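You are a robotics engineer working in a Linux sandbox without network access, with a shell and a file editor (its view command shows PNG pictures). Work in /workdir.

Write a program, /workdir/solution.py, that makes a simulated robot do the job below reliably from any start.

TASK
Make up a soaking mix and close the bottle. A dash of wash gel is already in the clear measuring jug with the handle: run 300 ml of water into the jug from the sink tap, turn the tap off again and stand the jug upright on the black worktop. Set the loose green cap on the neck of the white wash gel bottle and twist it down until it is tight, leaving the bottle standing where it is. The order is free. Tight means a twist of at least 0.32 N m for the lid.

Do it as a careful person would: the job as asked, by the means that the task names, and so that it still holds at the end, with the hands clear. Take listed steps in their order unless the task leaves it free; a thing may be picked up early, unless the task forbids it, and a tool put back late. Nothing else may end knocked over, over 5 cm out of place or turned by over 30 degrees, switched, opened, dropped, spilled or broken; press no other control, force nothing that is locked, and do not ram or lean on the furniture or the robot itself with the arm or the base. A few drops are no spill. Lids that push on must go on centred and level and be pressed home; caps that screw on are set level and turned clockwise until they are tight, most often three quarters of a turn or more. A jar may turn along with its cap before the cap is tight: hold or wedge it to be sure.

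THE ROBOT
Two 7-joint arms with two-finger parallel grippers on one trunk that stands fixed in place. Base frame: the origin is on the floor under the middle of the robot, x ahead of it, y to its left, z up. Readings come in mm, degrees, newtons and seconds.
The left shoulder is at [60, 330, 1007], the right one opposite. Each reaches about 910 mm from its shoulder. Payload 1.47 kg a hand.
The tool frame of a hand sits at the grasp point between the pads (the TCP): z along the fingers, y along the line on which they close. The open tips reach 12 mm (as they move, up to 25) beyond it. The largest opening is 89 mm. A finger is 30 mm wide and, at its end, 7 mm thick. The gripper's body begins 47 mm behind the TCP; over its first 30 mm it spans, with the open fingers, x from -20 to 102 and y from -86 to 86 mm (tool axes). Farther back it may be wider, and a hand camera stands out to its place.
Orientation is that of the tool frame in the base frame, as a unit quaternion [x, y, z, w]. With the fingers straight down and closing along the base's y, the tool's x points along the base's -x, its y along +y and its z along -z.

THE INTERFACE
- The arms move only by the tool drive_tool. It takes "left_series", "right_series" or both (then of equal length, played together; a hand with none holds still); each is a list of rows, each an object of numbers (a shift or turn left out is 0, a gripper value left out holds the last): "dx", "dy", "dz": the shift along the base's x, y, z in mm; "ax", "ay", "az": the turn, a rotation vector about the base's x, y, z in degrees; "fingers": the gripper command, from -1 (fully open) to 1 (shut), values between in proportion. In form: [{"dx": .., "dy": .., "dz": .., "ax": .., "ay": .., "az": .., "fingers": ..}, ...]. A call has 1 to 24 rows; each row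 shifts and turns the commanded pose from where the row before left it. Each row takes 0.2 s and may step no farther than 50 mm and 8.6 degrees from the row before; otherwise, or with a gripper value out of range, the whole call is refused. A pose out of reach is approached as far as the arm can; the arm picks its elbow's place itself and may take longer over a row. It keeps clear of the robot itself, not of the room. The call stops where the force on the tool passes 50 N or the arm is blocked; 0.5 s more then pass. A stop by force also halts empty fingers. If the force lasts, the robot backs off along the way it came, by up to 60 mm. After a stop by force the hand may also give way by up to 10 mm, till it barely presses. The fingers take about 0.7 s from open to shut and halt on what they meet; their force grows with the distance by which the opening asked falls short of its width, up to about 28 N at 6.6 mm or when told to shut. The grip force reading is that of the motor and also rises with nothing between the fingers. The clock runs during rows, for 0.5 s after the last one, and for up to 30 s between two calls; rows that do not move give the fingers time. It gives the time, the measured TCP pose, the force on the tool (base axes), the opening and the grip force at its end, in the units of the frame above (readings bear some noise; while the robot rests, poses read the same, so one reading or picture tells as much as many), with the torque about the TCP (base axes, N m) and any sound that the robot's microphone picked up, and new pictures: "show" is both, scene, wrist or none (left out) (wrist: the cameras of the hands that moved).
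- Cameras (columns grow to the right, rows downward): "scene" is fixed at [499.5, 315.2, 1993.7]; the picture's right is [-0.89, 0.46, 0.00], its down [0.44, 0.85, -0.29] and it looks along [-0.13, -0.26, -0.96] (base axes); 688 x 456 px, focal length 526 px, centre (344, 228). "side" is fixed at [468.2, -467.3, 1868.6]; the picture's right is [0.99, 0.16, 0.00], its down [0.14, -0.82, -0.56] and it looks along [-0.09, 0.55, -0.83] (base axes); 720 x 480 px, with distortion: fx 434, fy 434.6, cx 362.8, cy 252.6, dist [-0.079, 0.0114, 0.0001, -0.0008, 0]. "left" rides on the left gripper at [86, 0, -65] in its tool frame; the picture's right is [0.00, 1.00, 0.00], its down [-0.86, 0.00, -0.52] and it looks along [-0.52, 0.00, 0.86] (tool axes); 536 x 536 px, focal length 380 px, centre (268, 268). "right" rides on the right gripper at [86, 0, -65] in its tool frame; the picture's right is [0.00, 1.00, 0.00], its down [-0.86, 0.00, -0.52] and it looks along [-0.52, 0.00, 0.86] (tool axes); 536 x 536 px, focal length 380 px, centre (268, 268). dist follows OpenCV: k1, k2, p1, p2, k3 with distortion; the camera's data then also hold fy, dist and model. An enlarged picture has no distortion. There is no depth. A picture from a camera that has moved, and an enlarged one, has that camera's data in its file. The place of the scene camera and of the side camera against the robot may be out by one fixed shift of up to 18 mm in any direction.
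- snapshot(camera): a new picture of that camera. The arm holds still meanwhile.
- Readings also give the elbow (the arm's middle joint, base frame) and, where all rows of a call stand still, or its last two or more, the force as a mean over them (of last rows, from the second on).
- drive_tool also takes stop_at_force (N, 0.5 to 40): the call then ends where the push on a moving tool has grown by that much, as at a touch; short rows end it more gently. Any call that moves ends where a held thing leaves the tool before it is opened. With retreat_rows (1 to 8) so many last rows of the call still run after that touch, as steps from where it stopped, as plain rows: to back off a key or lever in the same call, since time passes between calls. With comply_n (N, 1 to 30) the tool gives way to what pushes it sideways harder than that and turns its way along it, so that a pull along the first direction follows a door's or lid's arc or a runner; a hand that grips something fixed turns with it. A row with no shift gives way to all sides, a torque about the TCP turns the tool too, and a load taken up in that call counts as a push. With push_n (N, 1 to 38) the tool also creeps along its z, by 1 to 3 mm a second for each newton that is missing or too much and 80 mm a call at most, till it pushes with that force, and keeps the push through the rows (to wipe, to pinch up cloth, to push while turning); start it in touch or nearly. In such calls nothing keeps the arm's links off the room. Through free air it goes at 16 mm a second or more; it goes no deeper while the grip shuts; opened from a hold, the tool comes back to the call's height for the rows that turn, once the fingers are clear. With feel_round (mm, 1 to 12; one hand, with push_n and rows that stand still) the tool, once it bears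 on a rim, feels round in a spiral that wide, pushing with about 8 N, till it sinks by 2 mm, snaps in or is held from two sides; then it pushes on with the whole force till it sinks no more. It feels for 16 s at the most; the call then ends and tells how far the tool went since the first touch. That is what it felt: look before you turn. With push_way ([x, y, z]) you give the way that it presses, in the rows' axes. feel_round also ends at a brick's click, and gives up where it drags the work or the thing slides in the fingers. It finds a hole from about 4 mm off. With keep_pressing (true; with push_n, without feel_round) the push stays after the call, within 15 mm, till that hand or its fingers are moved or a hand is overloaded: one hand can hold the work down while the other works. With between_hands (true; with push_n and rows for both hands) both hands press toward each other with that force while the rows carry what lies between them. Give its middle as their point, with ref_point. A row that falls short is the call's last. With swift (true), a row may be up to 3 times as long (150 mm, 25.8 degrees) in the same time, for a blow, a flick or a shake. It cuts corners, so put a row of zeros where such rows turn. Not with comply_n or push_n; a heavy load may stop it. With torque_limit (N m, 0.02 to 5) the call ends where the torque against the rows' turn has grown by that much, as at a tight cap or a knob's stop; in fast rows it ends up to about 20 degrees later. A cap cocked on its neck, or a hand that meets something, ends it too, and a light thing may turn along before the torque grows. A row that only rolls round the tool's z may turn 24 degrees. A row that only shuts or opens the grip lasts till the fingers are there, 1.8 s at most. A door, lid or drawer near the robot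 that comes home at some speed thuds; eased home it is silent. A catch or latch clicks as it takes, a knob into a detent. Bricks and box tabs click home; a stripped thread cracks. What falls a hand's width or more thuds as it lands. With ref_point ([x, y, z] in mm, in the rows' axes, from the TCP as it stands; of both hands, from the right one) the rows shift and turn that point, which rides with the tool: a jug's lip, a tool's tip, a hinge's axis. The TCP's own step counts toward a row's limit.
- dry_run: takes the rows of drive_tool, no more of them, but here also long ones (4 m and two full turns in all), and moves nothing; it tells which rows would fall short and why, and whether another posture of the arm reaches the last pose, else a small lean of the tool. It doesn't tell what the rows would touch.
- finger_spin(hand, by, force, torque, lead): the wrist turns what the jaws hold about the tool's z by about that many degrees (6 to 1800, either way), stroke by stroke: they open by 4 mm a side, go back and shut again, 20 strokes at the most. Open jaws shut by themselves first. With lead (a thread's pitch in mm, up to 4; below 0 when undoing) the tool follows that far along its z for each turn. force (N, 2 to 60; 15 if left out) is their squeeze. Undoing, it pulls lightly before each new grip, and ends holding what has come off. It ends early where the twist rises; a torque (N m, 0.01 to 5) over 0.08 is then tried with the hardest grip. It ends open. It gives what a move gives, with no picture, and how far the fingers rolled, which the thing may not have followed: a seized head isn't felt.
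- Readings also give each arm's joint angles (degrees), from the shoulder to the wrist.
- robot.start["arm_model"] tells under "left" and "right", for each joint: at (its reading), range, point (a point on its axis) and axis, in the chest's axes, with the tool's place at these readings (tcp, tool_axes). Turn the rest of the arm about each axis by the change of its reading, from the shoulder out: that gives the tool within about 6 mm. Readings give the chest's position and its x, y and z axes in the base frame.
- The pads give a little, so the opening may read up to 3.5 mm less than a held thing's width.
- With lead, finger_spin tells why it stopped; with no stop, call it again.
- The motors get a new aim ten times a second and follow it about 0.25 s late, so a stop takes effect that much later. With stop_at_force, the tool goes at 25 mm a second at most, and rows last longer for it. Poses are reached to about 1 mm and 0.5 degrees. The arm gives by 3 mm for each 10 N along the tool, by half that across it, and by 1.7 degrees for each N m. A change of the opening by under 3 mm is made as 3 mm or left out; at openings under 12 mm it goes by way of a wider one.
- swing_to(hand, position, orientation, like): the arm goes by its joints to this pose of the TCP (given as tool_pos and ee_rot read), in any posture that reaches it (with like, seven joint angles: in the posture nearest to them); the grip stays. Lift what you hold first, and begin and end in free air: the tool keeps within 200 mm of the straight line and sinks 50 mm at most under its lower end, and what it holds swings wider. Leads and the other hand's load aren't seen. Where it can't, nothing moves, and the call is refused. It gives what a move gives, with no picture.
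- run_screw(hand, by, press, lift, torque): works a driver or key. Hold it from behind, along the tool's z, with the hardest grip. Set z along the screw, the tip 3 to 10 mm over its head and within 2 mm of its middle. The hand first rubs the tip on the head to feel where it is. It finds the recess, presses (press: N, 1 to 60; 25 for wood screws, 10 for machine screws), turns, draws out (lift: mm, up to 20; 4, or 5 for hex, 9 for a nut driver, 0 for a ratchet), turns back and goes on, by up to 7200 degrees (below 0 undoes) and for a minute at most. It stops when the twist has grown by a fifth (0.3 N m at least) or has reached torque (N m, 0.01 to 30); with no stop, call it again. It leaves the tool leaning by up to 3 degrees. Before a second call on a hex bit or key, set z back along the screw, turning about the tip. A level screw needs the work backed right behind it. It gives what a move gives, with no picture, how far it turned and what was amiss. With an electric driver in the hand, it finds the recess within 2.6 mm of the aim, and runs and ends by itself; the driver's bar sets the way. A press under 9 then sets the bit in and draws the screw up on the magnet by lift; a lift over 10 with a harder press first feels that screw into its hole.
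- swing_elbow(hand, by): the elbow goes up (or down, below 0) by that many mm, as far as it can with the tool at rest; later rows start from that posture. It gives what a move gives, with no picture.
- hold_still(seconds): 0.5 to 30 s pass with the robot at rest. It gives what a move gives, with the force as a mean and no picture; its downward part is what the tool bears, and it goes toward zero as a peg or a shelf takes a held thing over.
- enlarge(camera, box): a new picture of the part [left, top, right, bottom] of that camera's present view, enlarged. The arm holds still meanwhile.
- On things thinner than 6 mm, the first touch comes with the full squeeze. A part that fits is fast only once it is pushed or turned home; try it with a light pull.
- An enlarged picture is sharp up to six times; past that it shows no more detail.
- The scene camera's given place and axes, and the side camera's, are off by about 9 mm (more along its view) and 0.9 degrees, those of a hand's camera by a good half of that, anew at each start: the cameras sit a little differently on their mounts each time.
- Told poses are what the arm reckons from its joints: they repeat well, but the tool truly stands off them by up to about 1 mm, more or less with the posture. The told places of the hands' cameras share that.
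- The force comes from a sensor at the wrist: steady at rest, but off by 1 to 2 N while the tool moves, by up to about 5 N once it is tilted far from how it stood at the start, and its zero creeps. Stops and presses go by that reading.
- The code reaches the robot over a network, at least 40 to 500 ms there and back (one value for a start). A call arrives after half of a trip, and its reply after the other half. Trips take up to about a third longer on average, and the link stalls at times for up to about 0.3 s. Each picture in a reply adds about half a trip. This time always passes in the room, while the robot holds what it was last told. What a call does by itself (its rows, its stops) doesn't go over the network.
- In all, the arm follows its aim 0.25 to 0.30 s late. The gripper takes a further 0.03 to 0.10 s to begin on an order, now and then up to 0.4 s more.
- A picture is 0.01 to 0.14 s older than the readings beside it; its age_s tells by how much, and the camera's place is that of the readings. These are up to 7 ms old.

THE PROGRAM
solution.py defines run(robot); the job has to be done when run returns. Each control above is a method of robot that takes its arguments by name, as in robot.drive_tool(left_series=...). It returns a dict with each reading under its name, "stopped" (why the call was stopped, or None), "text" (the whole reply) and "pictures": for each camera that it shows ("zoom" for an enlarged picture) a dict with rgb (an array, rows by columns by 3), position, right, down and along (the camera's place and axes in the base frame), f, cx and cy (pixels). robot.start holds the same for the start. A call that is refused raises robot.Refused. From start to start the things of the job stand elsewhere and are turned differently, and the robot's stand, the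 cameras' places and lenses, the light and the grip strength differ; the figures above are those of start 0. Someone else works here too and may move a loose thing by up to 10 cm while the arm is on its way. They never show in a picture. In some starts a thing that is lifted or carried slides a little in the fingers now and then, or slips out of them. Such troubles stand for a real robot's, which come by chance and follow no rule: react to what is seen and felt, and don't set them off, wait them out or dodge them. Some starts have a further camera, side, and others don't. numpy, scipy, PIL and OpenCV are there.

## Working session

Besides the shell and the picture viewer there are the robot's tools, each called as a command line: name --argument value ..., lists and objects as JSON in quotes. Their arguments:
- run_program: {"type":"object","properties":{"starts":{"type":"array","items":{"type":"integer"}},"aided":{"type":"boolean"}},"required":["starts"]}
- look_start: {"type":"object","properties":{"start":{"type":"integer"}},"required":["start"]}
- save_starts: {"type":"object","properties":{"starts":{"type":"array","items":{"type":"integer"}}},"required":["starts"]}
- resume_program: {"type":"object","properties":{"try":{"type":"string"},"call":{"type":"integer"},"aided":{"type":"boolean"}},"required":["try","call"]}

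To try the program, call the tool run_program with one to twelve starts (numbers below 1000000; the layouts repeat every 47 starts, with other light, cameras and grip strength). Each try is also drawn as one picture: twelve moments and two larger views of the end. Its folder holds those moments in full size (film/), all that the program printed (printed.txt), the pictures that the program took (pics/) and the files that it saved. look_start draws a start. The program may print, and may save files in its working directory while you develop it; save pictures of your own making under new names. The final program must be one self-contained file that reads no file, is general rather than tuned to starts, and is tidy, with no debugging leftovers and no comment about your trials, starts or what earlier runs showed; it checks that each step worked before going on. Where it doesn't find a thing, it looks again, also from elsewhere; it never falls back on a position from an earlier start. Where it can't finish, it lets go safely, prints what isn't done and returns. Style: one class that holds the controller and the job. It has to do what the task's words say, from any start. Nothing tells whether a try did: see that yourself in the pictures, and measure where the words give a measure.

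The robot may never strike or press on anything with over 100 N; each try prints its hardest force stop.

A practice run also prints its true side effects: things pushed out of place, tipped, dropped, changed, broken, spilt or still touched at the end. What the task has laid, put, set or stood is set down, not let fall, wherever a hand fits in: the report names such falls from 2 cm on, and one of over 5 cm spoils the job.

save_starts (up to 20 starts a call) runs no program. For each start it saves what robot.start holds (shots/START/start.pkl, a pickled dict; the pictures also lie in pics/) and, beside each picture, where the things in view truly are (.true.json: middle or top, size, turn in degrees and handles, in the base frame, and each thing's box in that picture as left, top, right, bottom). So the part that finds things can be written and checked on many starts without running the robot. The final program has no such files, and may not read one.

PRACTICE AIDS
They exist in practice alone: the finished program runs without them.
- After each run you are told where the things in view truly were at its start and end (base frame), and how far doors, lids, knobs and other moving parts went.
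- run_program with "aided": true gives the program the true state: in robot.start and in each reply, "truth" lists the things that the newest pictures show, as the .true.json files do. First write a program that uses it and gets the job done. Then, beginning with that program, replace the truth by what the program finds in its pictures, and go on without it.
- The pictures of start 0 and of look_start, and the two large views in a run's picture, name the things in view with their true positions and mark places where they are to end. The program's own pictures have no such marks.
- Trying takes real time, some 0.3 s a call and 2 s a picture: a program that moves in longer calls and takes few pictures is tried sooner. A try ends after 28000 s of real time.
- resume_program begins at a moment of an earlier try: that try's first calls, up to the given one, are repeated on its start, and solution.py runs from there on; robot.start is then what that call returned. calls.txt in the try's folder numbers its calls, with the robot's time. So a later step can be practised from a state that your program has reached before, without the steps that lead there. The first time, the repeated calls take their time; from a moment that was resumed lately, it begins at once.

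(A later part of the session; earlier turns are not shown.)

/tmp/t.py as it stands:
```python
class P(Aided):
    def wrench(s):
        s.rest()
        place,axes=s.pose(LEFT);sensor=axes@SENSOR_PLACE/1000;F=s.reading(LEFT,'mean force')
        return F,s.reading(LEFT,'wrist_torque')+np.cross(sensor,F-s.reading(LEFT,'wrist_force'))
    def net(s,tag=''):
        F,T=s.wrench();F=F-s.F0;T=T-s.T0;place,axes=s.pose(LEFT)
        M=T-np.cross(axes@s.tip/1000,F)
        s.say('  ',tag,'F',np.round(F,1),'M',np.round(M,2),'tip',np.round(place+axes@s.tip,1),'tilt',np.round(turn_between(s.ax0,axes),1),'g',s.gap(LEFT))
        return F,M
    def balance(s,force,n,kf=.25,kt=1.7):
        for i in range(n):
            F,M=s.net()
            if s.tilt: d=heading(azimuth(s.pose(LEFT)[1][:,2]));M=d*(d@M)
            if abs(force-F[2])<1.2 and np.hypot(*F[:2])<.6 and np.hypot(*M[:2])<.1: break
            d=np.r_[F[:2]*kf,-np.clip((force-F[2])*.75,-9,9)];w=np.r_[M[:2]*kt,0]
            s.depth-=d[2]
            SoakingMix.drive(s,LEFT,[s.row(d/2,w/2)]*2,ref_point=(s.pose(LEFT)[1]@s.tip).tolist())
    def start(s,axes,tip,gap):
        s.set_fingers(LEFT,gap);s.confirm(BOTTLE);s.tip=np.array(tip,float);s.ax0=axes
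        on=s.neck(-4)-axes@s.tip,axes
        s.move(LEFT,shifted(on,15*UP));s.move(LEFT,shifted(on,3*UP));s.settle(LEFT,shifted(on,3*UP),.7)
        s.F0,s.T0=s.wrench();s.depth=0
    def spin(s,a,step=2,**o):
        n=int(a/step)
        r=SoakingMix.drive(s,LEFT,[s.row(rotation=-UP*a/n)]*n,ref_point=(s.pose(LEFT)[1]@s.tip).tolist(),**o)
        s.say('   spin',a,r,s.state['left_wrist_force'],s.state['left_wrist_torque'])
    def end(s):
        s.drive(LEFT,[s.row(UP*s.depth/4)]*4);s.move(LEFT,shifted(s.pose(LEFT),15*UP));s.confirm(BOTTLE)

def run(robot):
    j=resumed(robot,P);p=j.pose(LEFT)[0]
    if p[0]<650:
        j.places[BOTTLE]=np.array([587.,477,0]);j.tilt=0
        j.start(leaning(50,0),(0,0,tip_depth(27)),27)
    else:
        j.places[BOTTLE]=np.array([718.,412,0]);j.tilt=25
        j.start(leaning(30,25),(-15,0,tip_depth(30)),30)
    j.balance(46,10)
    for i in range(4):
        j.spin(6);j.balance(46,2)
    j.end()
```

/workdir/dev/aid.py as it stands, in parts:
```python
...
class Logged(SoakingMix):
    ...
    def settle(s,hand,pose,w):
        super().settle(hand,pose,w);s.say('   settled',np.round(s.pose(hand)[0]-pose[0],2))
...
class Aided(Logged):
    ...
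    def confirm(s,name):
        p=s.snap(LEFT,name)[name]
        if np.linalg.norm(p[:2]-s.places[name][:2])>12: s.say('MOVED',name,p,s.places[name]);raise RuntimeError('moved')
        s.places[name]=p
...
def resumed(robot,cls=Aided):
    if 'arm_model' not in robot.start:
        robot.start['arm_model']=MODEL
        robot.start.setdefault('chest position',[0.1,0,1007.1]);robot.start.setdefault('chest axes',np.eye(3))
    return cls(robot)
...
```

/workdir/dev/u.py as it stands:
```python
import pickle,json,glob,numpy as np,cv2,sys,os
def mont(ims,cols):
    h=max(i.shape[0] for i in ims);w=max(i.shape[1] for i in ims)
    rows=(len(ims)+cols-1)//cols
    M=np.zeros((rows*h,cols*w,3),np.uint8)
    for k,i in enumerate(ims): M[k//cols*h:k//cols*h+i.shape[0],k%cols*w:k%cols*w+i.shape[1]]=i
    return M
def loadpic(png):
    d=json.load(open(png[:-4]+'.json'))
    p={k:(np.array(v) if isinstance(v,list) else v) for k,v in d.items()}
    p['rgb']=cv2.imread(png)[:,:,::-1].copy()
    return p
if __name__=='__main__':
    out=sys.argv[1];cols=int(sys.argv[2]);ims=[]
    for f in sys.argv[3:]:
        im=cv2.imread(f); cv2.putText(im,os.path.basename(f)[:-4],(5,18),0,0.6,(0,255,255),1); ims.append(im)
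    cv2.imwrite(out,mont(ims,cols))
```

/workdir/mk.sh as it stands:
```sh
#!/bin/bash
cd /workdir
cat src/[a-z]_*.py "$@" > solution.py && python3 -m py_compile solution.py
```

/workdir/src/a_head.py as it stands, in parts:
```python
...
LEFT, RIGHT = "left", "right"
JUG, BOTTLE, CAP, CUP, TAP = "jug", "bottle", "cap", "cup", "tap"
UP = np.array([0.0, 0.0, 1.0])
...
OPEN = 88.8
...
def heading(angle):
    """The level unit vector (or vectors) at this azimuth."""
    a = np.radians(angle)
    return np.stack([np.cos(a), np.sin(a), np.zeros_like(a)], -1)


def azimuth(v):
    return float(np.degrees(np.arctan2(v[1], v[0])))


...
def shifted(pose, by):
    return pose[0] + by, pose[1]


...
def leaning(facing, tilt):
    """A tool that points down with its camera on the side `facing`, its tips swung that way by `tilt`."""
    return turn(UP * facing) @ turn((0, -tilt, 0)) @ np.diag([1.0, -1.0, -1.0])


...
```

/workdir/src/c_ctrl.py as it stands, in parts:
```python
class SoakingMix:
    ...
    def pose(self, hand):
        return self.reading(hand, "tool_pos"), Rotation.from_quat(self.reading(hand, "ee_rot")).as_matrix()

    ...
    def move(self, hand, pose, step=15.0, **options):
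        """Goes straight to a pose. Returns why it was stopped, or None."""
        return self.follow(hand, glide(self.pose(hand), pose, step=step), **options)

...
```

```bash
cd /workdir; for r in runs/019_start1 runs/020_start18; do cut -c1-200 $r/log.txt | sed -e 's/ q \[.*//' | grep -v ' l n='; done
```

```text
    TRUE [('measuring jug', [577.0, 69.0, 985.0], -10.0, 0), ('wash gel bottle', [587.0, 477.0, 1019.0], 167.0, 0), ('lid', [587.0, 477.0, 1114.0], 67.0, 0), ('sink tap', [774.0, -283.0, 997.0], -0.0,
   settled [-0.4   0.2  -0.42]
    F [0. 0. 0.] M [ 0.01 -0.   -0.  ] tip [ 586.7  477.  1124.7] tilt [-0.2 -0.2 -0.2] g 27.1
    F [ 0.  -0.   8.3] M [0.01 0.07 0.01] tip [ 586.6  477.2 1121.5] tilt [-0.  -0.5 -0.1] g 27.7
    F [-3.4  0.3 19.6] M [-0.01  0.02 -0.02] tip [ 586.4  477.9 1121.5] tilt [ 0.6 -0.5  0.1] g 22.4
    F [-2.9  0.7 30.4] M [-0.16  0.07 -0.06] tip [ 585.2  478.7 1120.9] tilt [ 0.4 -1.4  0.2] g 25.7
    F [-2.4  1.4 42. ] M [ 0.    0.09 -0.05] tip [ 584.9  479.1 1120.5] tilt [ 0.4 -1.9  0.1] g 26.7
    F [-0.9 -0.3 40.2] M [-0.25 -0.04  0.07] tip [ 586.   477.9 1118.2] tilt [ 0.1 -1.7 -0. ] g 34.3
    F [-2.1 -0.5 49. ] M [ 0.1  -0.08  0.  ] tip [ 586.1  477.6 1121.6] tilt [-0.7 -2.3 -0.1] g 26.7
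    F [ 0.3 -0.3  3.1] M [0.01 0.07 0.  ] tip [ 585.2  478.9 1122.8] tilt [-0.5 -2.5 -0. ] g 26.7
    F [ 0.2 -0.3  2.2] M [ 0.01  0.04 -0.  ] tip [ 585.4  478.7 1122.8] tilt [-0.5 -2.4 -0. ] g 26.7
    F [-1.7 -1.2 12. ] M [-0.04  0.15 -0.01] tip [ 585.7  478.7 1120.5] tilt [-0.7 -2.8 -0.2] g 28.1
   spin 6 None [1.4, 0.1, 22.2] [-0.31, 0.05, 0.14]
    F [ 1.1 -0.2 22.7] M [-0.28  0.14  0.12] tip [ 586.2  478.4 1120.2] tilt [-1.1 -3.7 -5.8] g 26.7
    F [ 0.  -0.3 32.8] M [-0.21  0.36  0.05] tip [ 585.9  478.6 1120.7] tilt [-1.3 -3.8 -5.9] g 20.8
   spin 6 None [1.6, -1.3, 18.0] [-0.02, -0.08, 0.04]
    F [ 1.  -1.3 13. ] M [0.07 0.06 0.01] tip [ 587.2  478.1 1094.3] tilt [ -1.4  -2.1 -12.2] g 64.4
    F [ 0.5 -1.   8.6] M [0.05 0.03 0.01] tip [ 586.6  478.4 1082.5] tilt [ -1.5  -1.6 -12.3] g 73.9
   spin 6 None [0.2, -0.9, 8.7] [0.02, 0.05, 0.04]
    F [ 0.4 -1.1  8.8] M [0.07 0.09 0.01] tip [ 586.9  478.1 1073.7] tilt [ -1.2  -1.3 -18. ] g 77.5
    F [ 0.2 -1.4 16.9] M [0.24 0.16 0.01] tip [ 587.5  477.8 1071.3] tilt [ -0.9  -1.6 -18. ] g 84.5
   spin 6 None [1.9, -3.1, 12.2] [-0.41, -0.16, 0.0]
    F [ 1.9 -3.8 12.9] M [-0.21 -0.08  0.  ] tip [ 590.3  474.6 1078.6] tilt [ -0.3  -2.7 -24.2] g 42.2
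    F [ 2.1 -5.1 24.3] M [-0.08  0.08  0.01] tip [ 591.4  473.2 1078.6] tilt [ -0.3  -3.1 -24. ] g 41.6
    TRUE [('measuring jug', [577.0, 69.0, 985.0], -10.0, 0), ('wash gel bottle', [586.0, 475.0, 1019.0], 158.0, 0), ('lid', [586.0, 475.0, 1114.0], 56.0, 0), ('sink tap', [774.0, -283.0, 997.0], -0.0,
    TRUE [('measuring jug', [723.0, 50.0, 985.0], 37.0, 0), ('wash gel bottle', [718.0, 412.0, 1019.0], 130.0, 0), ('lid', [718.0, 412.0, 1114.0], 53.0, 0), ('sink tap', [774.0, -283.0, 997.0], -0.0, 
   settled [-0.12 -0.63  0.08]
    F [ 0. -0.  0.] M [-0.01 -0.01 -0.01] tip [ 717.9  411.4 1125. ] tilt [-0.1 -0.1 -0.1] g 29.7
    F [0.3 0.1 7. ] M [0.04 0.03 0.03] tip [ 717.7  411.3 1122.7] tilt [ 0.1 -0.6 -0.1] g 29.7
    F [ 0.8  0.6 15.6] M [ 0.04  0.05 -0.01] tip [ 717.6  411.5 1122.3] tilt [ 0.1 -1.2 -0.1] g 30.4
    F [-1.1  0.6 24.3] M [ 0.03  0.05 -0.02] tip [ 717.6  411.6 1122. ] tilt [ 0.3 -1.8 -0.2] g 31.2
    F [-2.2 -0.2 32.6] M [0.09 0.06 0.02] tip [ 717.7  411.5 1122.2] tilt [ 0.8 -2.2 -0.4] g 28.8
    F [-0.2 -0.6  2.6] M [0.03 0.04 0.  ] tip [ 718.1  412.4 1122.9] tilt [ 1.2 -3.1 -0.4] g 29.7
    F [ 0.2 -0.4  1.1] M [-0.01  0.04  0.  ] tip [ 717.6  411.5 1123.3] tilt [ 1.2 -3.3 -0.4] g 29.7
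    F [ 0.4 -0.   9.1] M [ 0.08  0.06 -0.  ] tip [ 717.6  411.6 1122.8] tilt [ 1.4 -4.  -0.3] g 30.4
    F [-0.2 -0.2 17.4] M [0.19 0.13 0.05] tip [ 717.5  411.5 1122.3] tilt [ 1.7 -4.4 -0.6] g 29.9
    F [-2.6  0.8 25.9] M [ 0.04  0.03 -0.01] tip [ 717.3  412.9 1122.2] tilt [ 2.  -5.1 -0.5] g 27.9
   spin 6 None [-3.1, 0.6, 33.3] [0.09, 0.05, 0.17]
    F [-3.3  1.  33.4] M [ 0.03 -0.05  0.14] tip [ 717.5  413.5 1121.9] tilt [ 2.1 -5.7 -6.1] g 28.8
    F [-0.6 -0.4  3.1] M [0.06 0.01 0.02] tip [ 718.2  414.2 1123.2] tilt [ 2.3 -6.6 -6.1] g 26.8
   spin 6 None [-1.6, -0.1, 10.3] [0.14, 0.07, 0.06]
    F [-1.7  0.4 10.5] M [0.1  0.01 0.04] tip [ 717.5  415.4 1122.8] tilt [  2.4  -7.4 -12.1] g 27.3
    F [-1.7  0.5 18.8] M [ 0.11  0.03 -0.02] tip [ 717.5  415.6 1122.5] tilt [  2.6  -7.9 -12. ] g 27.5
   spin 6 None [1.4, 0.4, 25.2] [0.12, -0.05, 0.26]
    F [ 1.3  0.5 25.4] M [ 0.04 -0.03  0.17] tip [ 717.9  415.6 1122.2] tilt [  2.7  -9.1 -17.6] g 28.4
    F [-0.4 -0.6  2.8] M [0.03 0.   0.03] tip [ 718.7  415.8 1123. ] tilt [  3.   -9.7 -17.8] g 26.8
   spin 6 None [-1.3, 0.6, 9.5] [0.15, -0.01, 0.08]
    F [-1.5  0.9  9.9] M [ 0.07 -0.04  0.05] tip [ 718.6  417.2 1122.8] tilt [  2.8 -10.5 -23.4] g 26.8
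    F [-1.8  0.8 17.7] M [ 0.04 -0.02  0.04] tip [ 718.4  417.7 1122.5] tilt [  3.  -10.8 -23.9] g 27.3
    TRUE [('measuring jug', [723.0, 50.0, 985.0], 37.0, 0), ('wash gel bottle', [719.0, 416.0, 1019.0], 116.0, 0), ('lid', [719.0, 416.0, 1114.0], 30.0, 0), ('sink tap', [774.0, -283.0, 997.0], -0.0, 
```

```bash
cd /workdir && for r in 002 003 004; do echo $r; ls runs/${r}_start1/pics/*.png | xargs -n1 basename | tr '\n' ' '; echo; done; ls /tmp/*.png | head -50
```

```text
002
000_left.png 000_right.png 000_scene.png 000_side.png 001_scene.png 002_zoom.png 003_zoom.png 004_zoom.png 007_right.png 
003
000_left.png 000_right.png 000_scene.png 000_side.png 003_right.png 004_zoom.png 006_right.png 007_zoom.png 010_right.png 011_zoom.png 013_right.png 014_zoom.png 016_right.png 017_zoom.png 
004
000_left.png 000_right.png 000_scene.png 000_side.png 007_zoom.png 010_zoom.png 014_zoom.png 017_zoom.png 021_zoom.png 
/tmp/a.png
/tmp/m.png
/tmp/m0.png
/tmp/m1.png
/tmp/m2.png
```

```bash
cd /workdir && python3 dev/u.py /tmp/m.png 3 runs/003_start1/pics/{003_right,004_zoom,007_zoom,011_zoom,014_zoom,017_zoom}.png && python3 -c "
import cv2;i=cv2.imread('/tmp/m.png');print(i.shape)"
```

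```text
(1072, 1608, 3)
```

View /tmp/m.png

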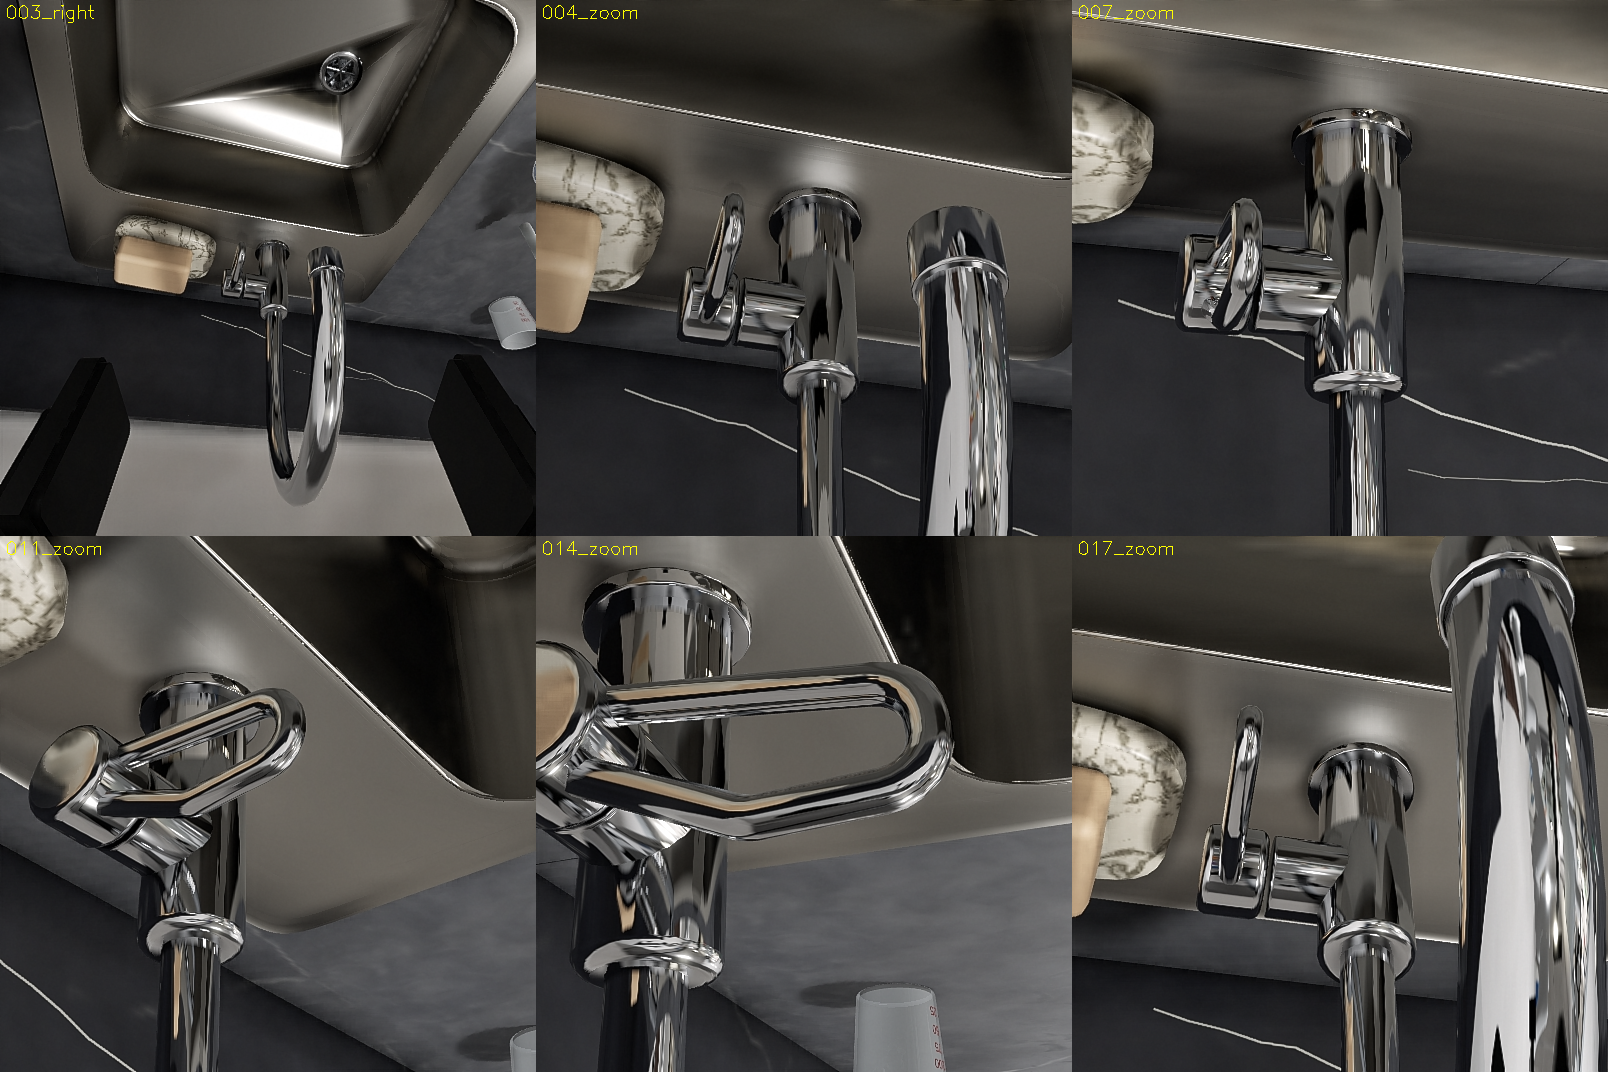

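```bash
cd /workdir && python3 dev/u.py /tmp/m.png 3 runs/004_start1/pics/{007,010,014,017,021}_zoom.png && python3 -c "
import cv2;i=cv2.imread('/tmp/m.png');print(i.shape);cv2.imwrite('/tmp/m.png',cv2.resize(i,None,fx=.8,fy=.8,interpolation=cv2.INTER_AREA))"
```

```text
(1072, 1608, 3)
```

View /tmp/m.png

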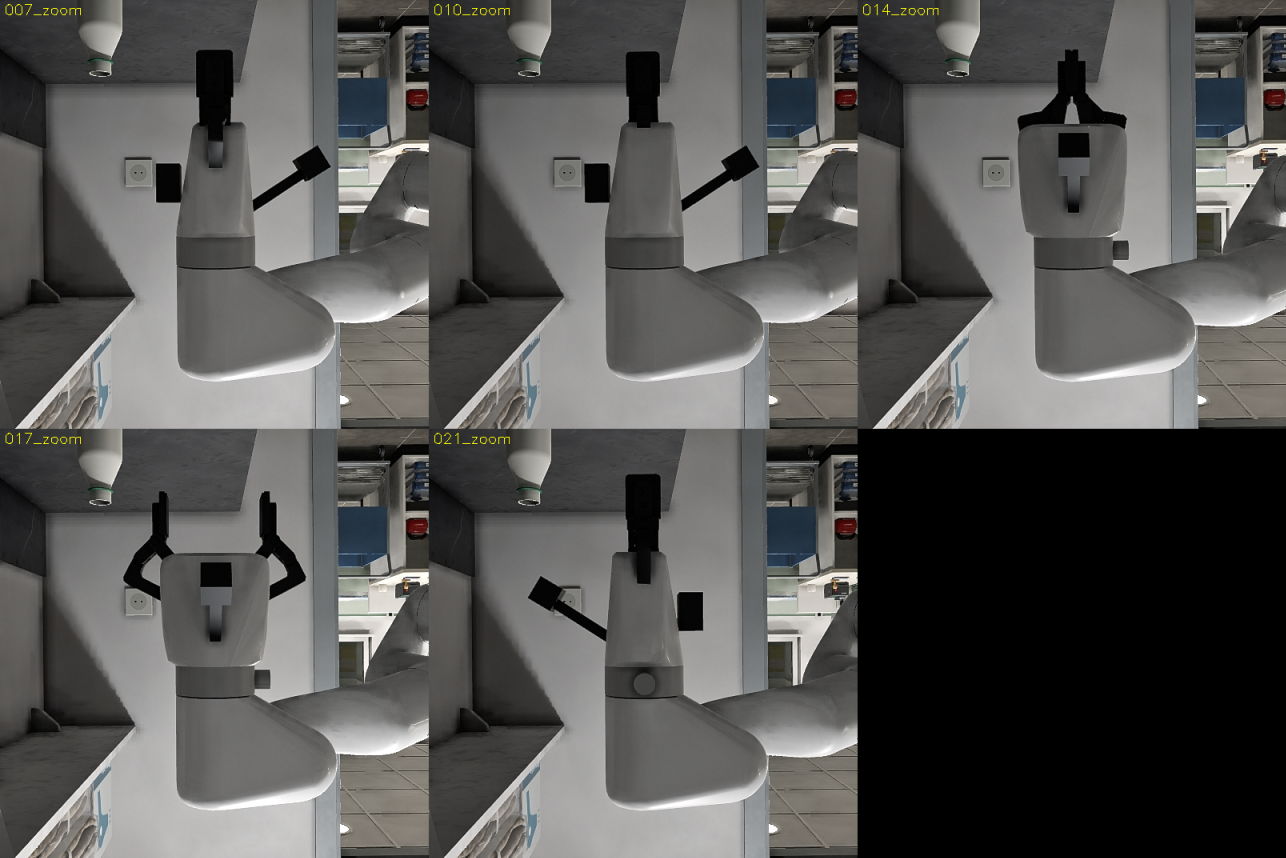

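```bash
cd /workdir && python3 - <<'E'
s=open('/tmp/t.py').read()
s=s[:s.index('def run(robot)')]
s=s.replace("if s.tilt: d=heading(azimuth(s.pose(LEFT)[1][:,2]));M=d*(d@M)","if s.tilt: d=heading(azimuth(s.pose(LEFT)[1][:,0]));M=d*(d@M)")
s=s.replace("s.move(LEFT,shifted(on,15*UP));s.move(LEFT,shifted(on,3*UP));s.settle(LEFT,shifted(on,3*UP),.7)",
 "s.move(LEFT,shifted(on,75*UP));s.move(LEFT,shifted(on,12*UP),8.,stop_at_force=5.);s.F0,s.T0=s.wrench();s.move(LEFT,shifted(on,-8*UP),1.5,stop_at_force=2.5);s.net('touch')")
s=s.replace("        s.F0,s.T0=s.wrench();s.depth=0","        s.depth=0")
s=s.replace("15*UP));s.confirm(BOTTLE)","85*UP));s.confirm(BOTTLE)")
s+='''
def run(robot):
    j=resumed(robot,P);p=j.pose(LEFT)[0];j.tilt=12
    if p[0]<650:
        j.places[BOTTLE]=np.array([587.,477,0])
        j.start(leaning(30,12),(-19,0,-47),OPEN)
    else:
        j.places[BOTTLE]=np.array([718.,412,0])
        j.start(leaning(20,12),(-19,0,-47),OPEN)
    j.balance(45,10)
    for i in range(4):
        j.spin(6);j.balance(45,2)
    j.end()
'''
open('/tmp/t.py','w').write(s)
E
./mk.sh dev/aid.py /tmp/t.py; cat /tmp/t.py | sed -n 8,26p
```

```text
        M=T-np.cross(axes@s.tip/1000,F)
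        s.say('  ',tag,'F',np.round(F,1),'M',np.round(M,2),'tip',np.round(place+axes@s.tip,1),'tilt',np.round(turn_between(s.ax0,axes),1),'g',s.gap(LEFT))
        return F,M
    def balance(s,force,n,kf=.25,kt=1.7):
        for i in range(n):
            F,M=s.net()
            if s.tilt: d=heading(azimuth(s.pose(LEFT)[1][:,0]));M=d*(d@M)
            if abs(force-F[2])<1.2 and np.hypot(*F[:2])<.6 and np.hypot(*M[:2])<.1: break
            d=np.r_[F[:2]*kf,-np.clip((force-F[2])*.75,-9,9)];w=np.r_[M[:2]*kt,0]
            s.depth-=d[2]
            SoakingMix.drive(s,LEFT,[s.row(d/2,w/2)]*2,ref_point=(s.pose(LEFT)[1]@s.tip).tolist())
    def start(s,axes,tip,gap):
        s.set_fingers(LEFT,gap);s.confirm(BOTTLE);s.tip=np.array(tip,float);s.ax0=axes
        on=s.neck(-4)-axes@s.tip,axes
        s.move(LEFT,shifted(on,75*UP));s.move(LEFT,shifted(on,12*UP),8.,stop_at_force=5.);s.F0,s.T0=s.wrench();s.move(LEFT,shifted(on,-8*UP),1.5,stop_at_force=2.5);s.net('touch')
        s.depth=0
    def spin(s,a,step=2,**o):
        n=int(a/step)
        r=SoakingMix.drive(s,LEFT,[s.row(rotation=-UP*a/n)]*n,ref_point=(s.pose(LEFT)[1]@s.tip).tolist(),**o)
```

resume_program --try "017_start1" --call 70 --aided true

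```text
start 1: the program ran to its end; ended at 161 s after 50 calls; force stops 0; side effects: none; picture: runs/021_start1/film.png
truly, at the start (base frame, mm): measuring jug middle [577.0, 69.0, 985.0], turned -10.0 degrees; black worktop top [630.0, 650.0, 920.0], turned -90.0 degrees; wash gel bottle middle [588.0, 476.0, 1019.0], turned 172.0 degrees
truly, at the end (base frame, mm): measuring jug middle [577.0, 69.0, 985.0], turned -10.0 degrees; black worktop top [630.0, 650.0, 920.0], turned -90.0 degrees; wash gel bottle middle [588.0, 477.0, 1019.0], turned 159.0 degrees; lid middle [588.0, 477.0, 1114.0], turned 46.0 degrees; sink tap middle [774.0, -283.0, 997.0], turned to -0.0 degrees (shut 0.0, open 50.0); dosing cup middle [830.0, 200.0, 955.0], turned -90.0 degrees; laundry soap bar middle [805.0, -385.0, 969.0], turned -95.0 degrees
truly, parts that move: sink tap turns from 0 (shut) to 50 (open) degrees: -0 at the start, -0 to -0 on the way, -0 at the end
```

```bash
cd /workdir; for r in runs/021_start1; do cut -c1-200 $r/log.txt | sed -e 's/ q \[.*\]//' | awk '!/ l n=/ || /STOP/'; done
```

```text
    TRUE [('measuring jug', [577.0, 69.0, 985.0], -10.0, 0), ('wash gel bottle', [587.0, 477.0, 1019.0], 167.0, 0), ('lid', [587.0, 477.0, 1114.0], 67.0, 0), ('sink tap', [774.0, -283.0, 997.0], -0.0,
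 114.9 l n=14 {'stop_at_force': 2.5}  [612.5, 490.4, 1079.6] F [-0.5, 0.0, 0.8] T [0.01, 0.01, 0.0] g 88.8 0.1  STOP stopped in row 12 (left hand): the force on the too
   touch F [-0.4 -0.   0.3] M [ 0.02 -0.01  0.02] tip [ 587.8  476.2 1121.5] tilt [ 0.1 -0.2 -0. ] g 88.8
    F [-0.4 -0.   0.2] M [ 0.01 -0.01  0.02] tip [ 587.8  476.2 1121.5] tilt [ 0.1 -0.2 -0. ] g 88.8
    F [ 1.  -0.1 10.6] M [-0.01 -0.01  0.01] tip [ 587.7  476.2 1121. ] tilt [ 0.2 -0.3 -0.1] g 88.8
    F [-0.2 -0.6 21.3] M [ 0.03 -0.01  0.  ] tip [ 587.6  476.2 1120.9] tilt [ 0.2 -0.6 -0.2] g 88.8
    F [-2.2 -0.  30.9] M [0.1  0.04 0.01] tip [ 587.7  476.2 1120.7] tilt [ 0.1 -0.8 -0.1] g 88.8
    F [-0.5 -0.2 41.3] M [0.16 0.05 0.01] tip [ 587.7  476.1 1120.5] tilt [ 0.2 -1.  -0.1] g 88.8
    F [-1.8 -0.  44.7] M [ 0.1  -0.01  0.03] tip [ 587.8  476.2 1120.6] tilt [ 0.2 -0.9 -0.2] g 88.8
    F [-1.8 -0.  44.7] M [ 0.1  -0.01  0.02] tip [ 587.7  476.2 1120.6] tilt [ 0.3 -0.9 -0.3] g 88.8
    F [ 1.9  0.2 45.6] M [ 0.04 -0.03  0.03] tip [ 587.7  476.2 1120.6] tilt [ 0.3 -0.6 -0.3] g 88.8
    F [-0.2 -0.8 44.8] M [ 0.03 -0.05  0.02] tip [ 587.8  476.1 1120.5] tilt [ 0.4 -0.7 -0.3] g 88.8
    F [-1.3 -0.  44.8] M [ 0.06 -0.03  0.02] tip [ 587.8  476.2 1120.6] tilt [ 0.3 -0.7 -0.3] g 88.8
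   spin 6 None [-0.5, -0.6, 45.2] [-0.62, 1.09, 0.25]
    F [-0.2 -0.4 44.8] M [-0.09 -0.1   0.17] tip [ 587.6  476.4 1120.3] tilt [ 0.7 -0.7 -5.9] g 88.8
    F [ 1.6  0.2 45.5] M [-0.01 -0.04  0.02] tip [ 587.7  476.3 1120.3] tilt [ 0.4 -0.7 -5.8] g 88.8
   spin 6 None [2.0, 0.4, 44.2] [-0.48, 1.24, 0.41]
    F [ 0.7  0.4 44.3] M [-0.05 -0.06  0.3 ] tip [ 587.8  476.2 1120.4] tilt [  0.6  -0.9 -11.6] g 88.8
    F [-2.3 -0.3 45.5] M [-0.05 -0.07  0.16] tip [ 587.9  476.3 1120.3] tilt [  0.7  -1.  -11.8] g 88.8
   spin 6 None [1.9, 0.7, 44.4] [-0.44, 1.27, 0.36]
    F [ 1.5  0.7 44.3] M [-0.13 -0.08  0.27] tip [ 587.7  476.1 1120.4] tilt [  0.7  -0.9 -17.6] g 88.8
    F [ 1.4 -0.4 45.3] M [-0.06 -0.06  0.17] tip [ 587.7  476.1 1120.3] tilt [  0.6  -0.8 -17.8] g 88.8
   spin 6 None [-0.1, -0.3, 45.8] [-0.33, 1.26, 0.33]
    F [-0.1 -0.4 45.4] M [-0.15 -0.07  0.24] tip [ 587.9  476.6 1120.4] tilt [  0.8  -1.  -23.7] g 88.8
    F [ 0.1  1.  45.4] M [-0.08 -0.04  0.14] tip [ 588.   476.6 1120.4] tilt [  0.6  -1.  -24. ] g 88.8
    TRUE [('measuring jug', [577.0, 69.0, 985.0], -10.0, 0), ('wash gel bottle', [588.0, 477.0, 1019.0], 159.0, 0), ('lid', [588.0, 477.0, 1114.0], 46.0, 0), ('sink tap', [774.0, -283.0, 997.0], -0.0,
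```

```bash
cd /workdir && ls runs/015_start0/pics/*.png | xargs -n1 basename | tr '\n' ' '; python3 -c "
import json;L=json.load(open('runs/015_start0/log.json'));print([(l['tag'],l['hand'],l['gap']) for l in L])"; python3 dev/u.py /tmp/m.png 3 $(ls runs/015_start0/pics/*.png | grep -v '/000_' | head -6)
```

```text
000_left.png 000_right.png 000_scene.png 000_side.png 005_right.png 009_right.png 015_left.png 019_left.png 022_left.png 026_left.png 040_left.png 132_left.png 135_left.png 139_left.png 142_left.png 147_left.png 158_left.png 164_left.png 175_left.png 255_left.png [('sink', 'right', 88.7), ('sink', 'right', 88.7), ('survey', 'left', 88.7), ('survey', 'left', 88.7), ('survey', 'left', 88.7), ('survey', 'left', 88.7), ('jug', 'left', 32.6), ('survey', 'left', 88.7), ('survey', 'left', 88.7), ('survey', 'left', 88.7), ('survey', 'left', 88.7), ('cap', 'left', 57.5), ('bottle', 'left', 37.7), ('bottle', 'left', 37.7), ('bottle', 'left', 37.7), ('bottle', 'left', 52.0)]
```

View /tmp/m.png

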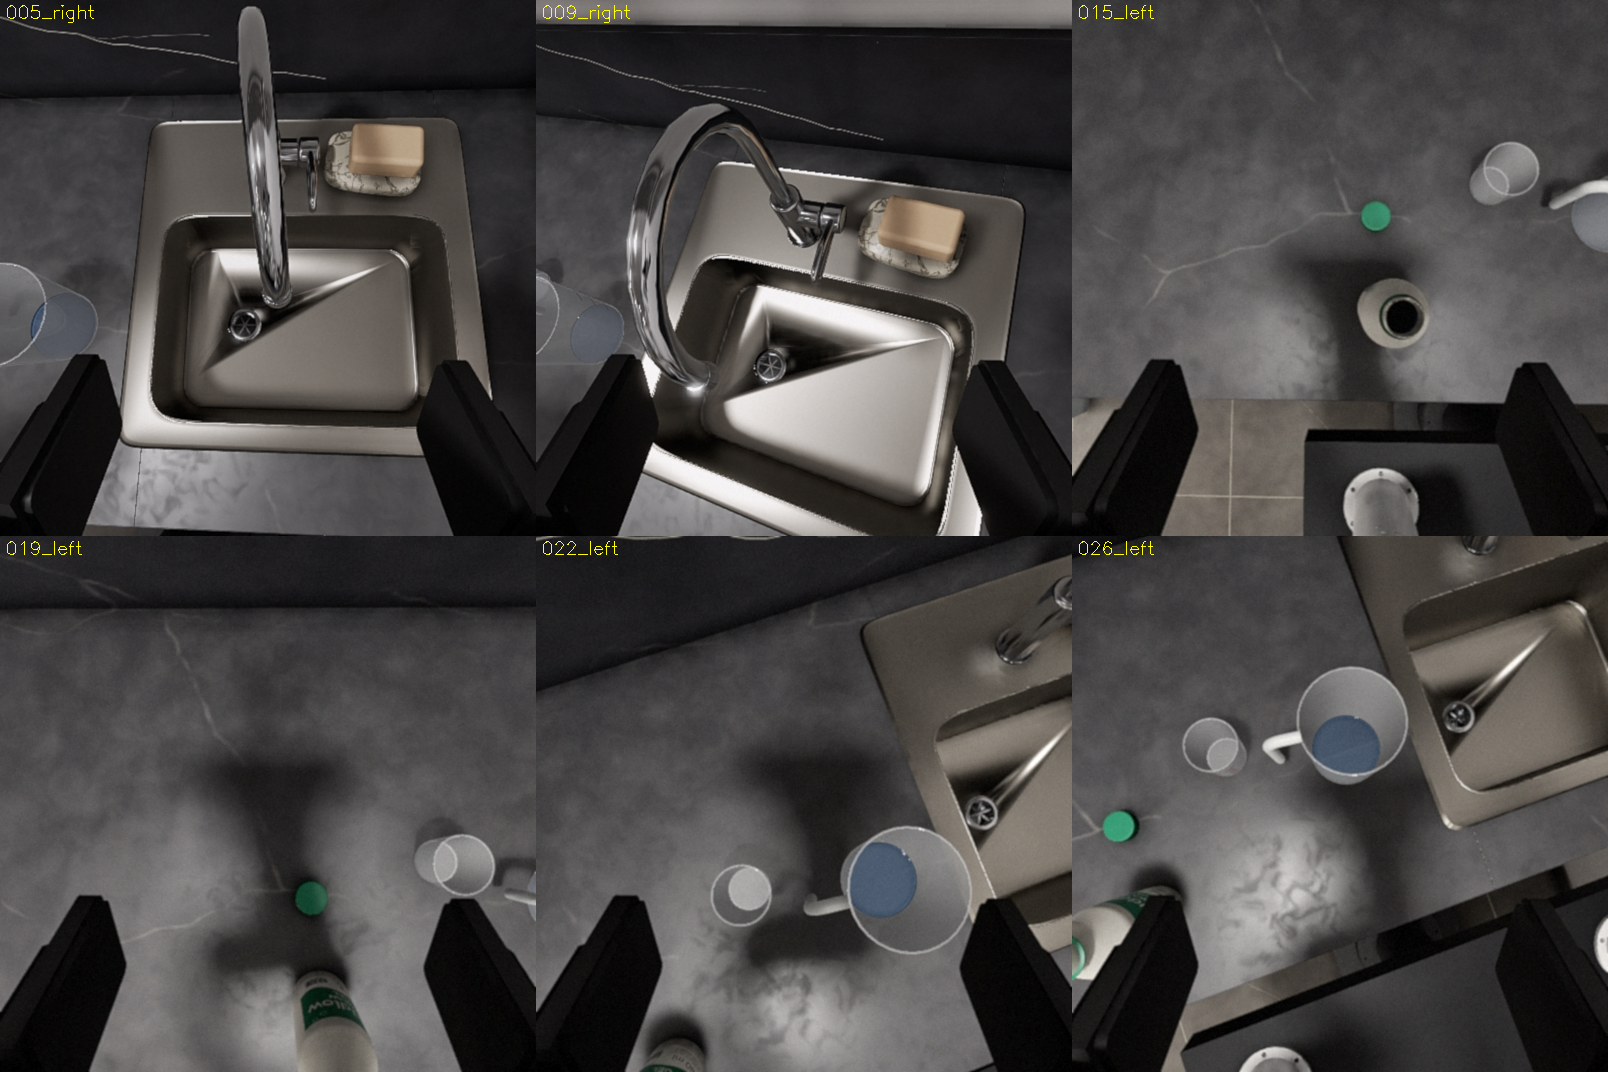

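```bash
cd /workdir && python3 dev/u.py /tmp/m.png 3 runs/015_start0/pics/{040,142,147,158,175,255}_left.png
```

```text
(no output)
```

View /tmp/m.png

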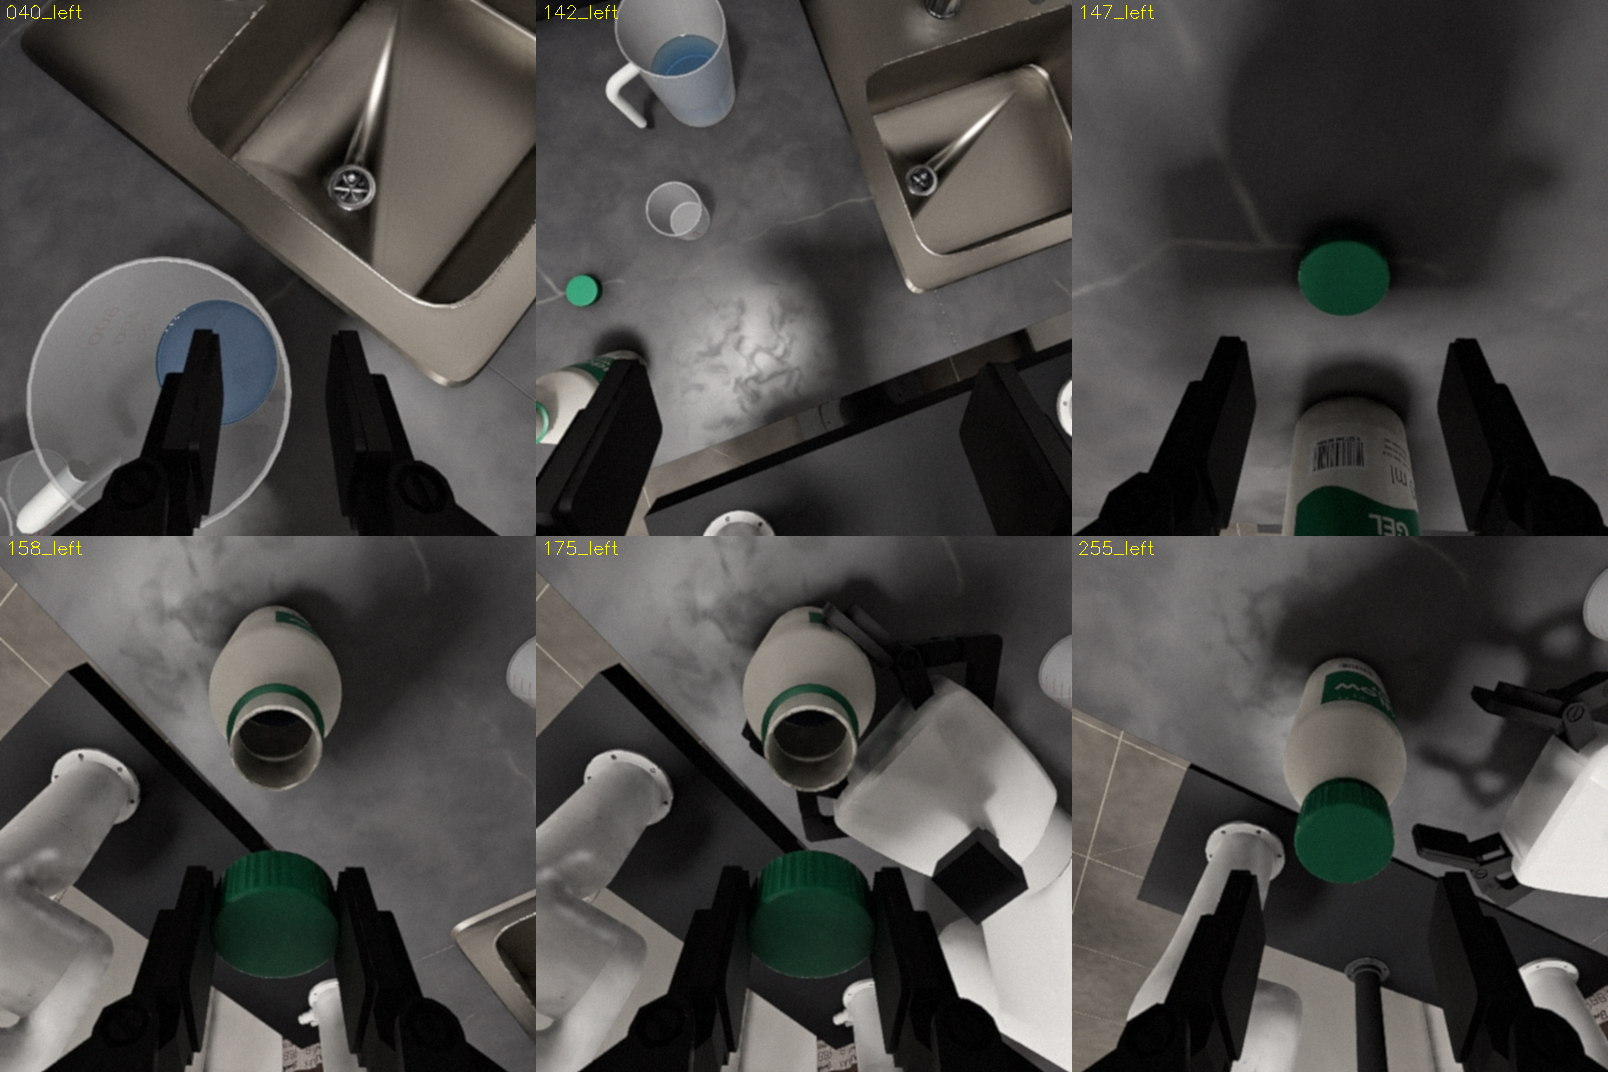

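```bash
cd /workdir && cat > /tmp/f.py <<'E'
import sys;sys.path.insert(0,'dev')
from u import *
from kin import *
from scipy.spatial.transform import Rotation as R
for s in range(0,20,3):
    st=pickle.load(open(f'shots/{s}/start.pkl','rb'))
    for h in('left','right'):
        p=st['pictures'][h];A=R.from_quat(st[h+'_ee_rot']).as_matrix()
        print(s,h,p['rgb'].shape,p['f'],p['cx'],p['cy'],np.round((np.array(p['position'])-st[h+'_tool_pos'])@A,1),np.round(np.array(p['along'])@A,3),st[h+'_finger_gap'],[k for k in p if k not in('rgb','position','right','down','along','f','cx','cy')],st[h+'_tool_pos'])
ims=[]
for s in (0,3,6,9):
    st=pickle.load(open(f'shots/{s}/start.pkl','rb'))
    im=st['pictures']['left']['rgb'][330:,:,::-1]
    ims.append(cv2.resize((255*(im/255.)**.5).astype(np.uint8),None,fx=1.5,fy=1.5,interpolation=cv2.INTER_CUBIC))
p=loadpic('runs/015_start0/pics/009_right.png')
im=p['rgb'][330:,:,::-1];big=cv2.resize((255*(im/255.)**.45).astype(np.uint8),None,fx=3,fy=3,interpolation=cv2.INTER_CUBIC)
M=mont(ims,2);cv2.imwrite('/tmp/m.png',np.vstack([M,big[:,:M.shape[1]]]))
E
python3 /tmp/f.py
```

```text
0 left (536, 536, 3) 380.3 268.0 268.0 [ 86.6  -0.2 -64.8] [-0.517 -0.002  0.856] 88.7 ['age_s'] [272.1, 169.4, 1321.5]
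0 right (536, 536, 3) 380.3 268.0 268.0 [ 85.2  -0.1 -64.1] [-0.517 -0.     0.856] 88.7 ['age_s'] [308.7, -85.3, 1294.8]
3 left (536, 536, 3) 380.3 268.0 268.0 [ 86.    0.2 -64.7] [-0.517  0.     0.856] 88.8 ['age_s'] [300.6, 251.9, 1266.2]
3 right (536, 536, 3) 380.3 268.0 268.0 [ 87.   -0.2 -63.9] [-0.518 -0.001  0.856] 88.8 ['age_s'] [320.5, -10.3, 1229.3]
6 left (536, 536, 3) 380.3 268.0 268.0 [ 86.7   0.1 -65.2] [-0.516  0.001  0.856] 88.7 ['age_s'] [335.5, 202.3, 1250.9]
6 right (536, 536, 3) 380.3 268.0 268.0 [ 86.   -0.8 -64.1] [-0.516  0.002  0.857] 88.7 ['age_s'] [313.8, -64.4, 1282.3]
9 left (536, 536, 3) 380.3 268.0 268.0 [ 86.3  -0.3 -65. ] [-0.516 -0.     0.857] 88.8 ['age_s'] [319.4, 226.3, 1283.0]
9 right (536, 536, 3) 380.3 268.0 268.0 [ 85.9  -0.4 -64.4] [-0.516 -0.001  0.857] 88.8 ['age_s'] [316.6, -51.9, 1270.2]
12 left (536, 536, 3) 380.3 268.0 268.0 [ 87.4   0.3 -64.3] [-0.516 -0.002  0.856] 88.8 ['age_s'] [280.4, 154.8, 1300.0]
12 right (536, 536, 3) 380.3 268.0 268.0 [ 87.1  -0.3 -64.3] [-0.516 -0.002  0.857] 88.8 ['age_s'] [306.2, -94.9, 1286.0]
15 left (536, 536, 3) 380.3 268.0 268.0 [ 86.1   0.3 -65.2] [-0.517 -0.001  0.856] 88.7 ['age_s'] [278.3, 158.5, 1268.2]
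15 right (536, 536, 3) 380.3 268.0 268.0 [ 87.2   0.7 -64. ] [-0.517 -0.002  0.856] 88.7 ['age_s'] [374.0, -116.6, 1229.0]
18 left (536, 536, 3) 380.3 268.0 268.0 [ 86.4   0.3 -65.2] [-0.519  0.001  0.855] 88.9 ['age_s'] [326.0, 217.4, 1229.2]
18 right (536, 536, 3) 380.3 268.0 268.0 [ 86.8   0.4 -64.1] [-0.518 -0.     0.855] 88.9 ['age_s'] [396.9, -546.3, 1229.1]
```

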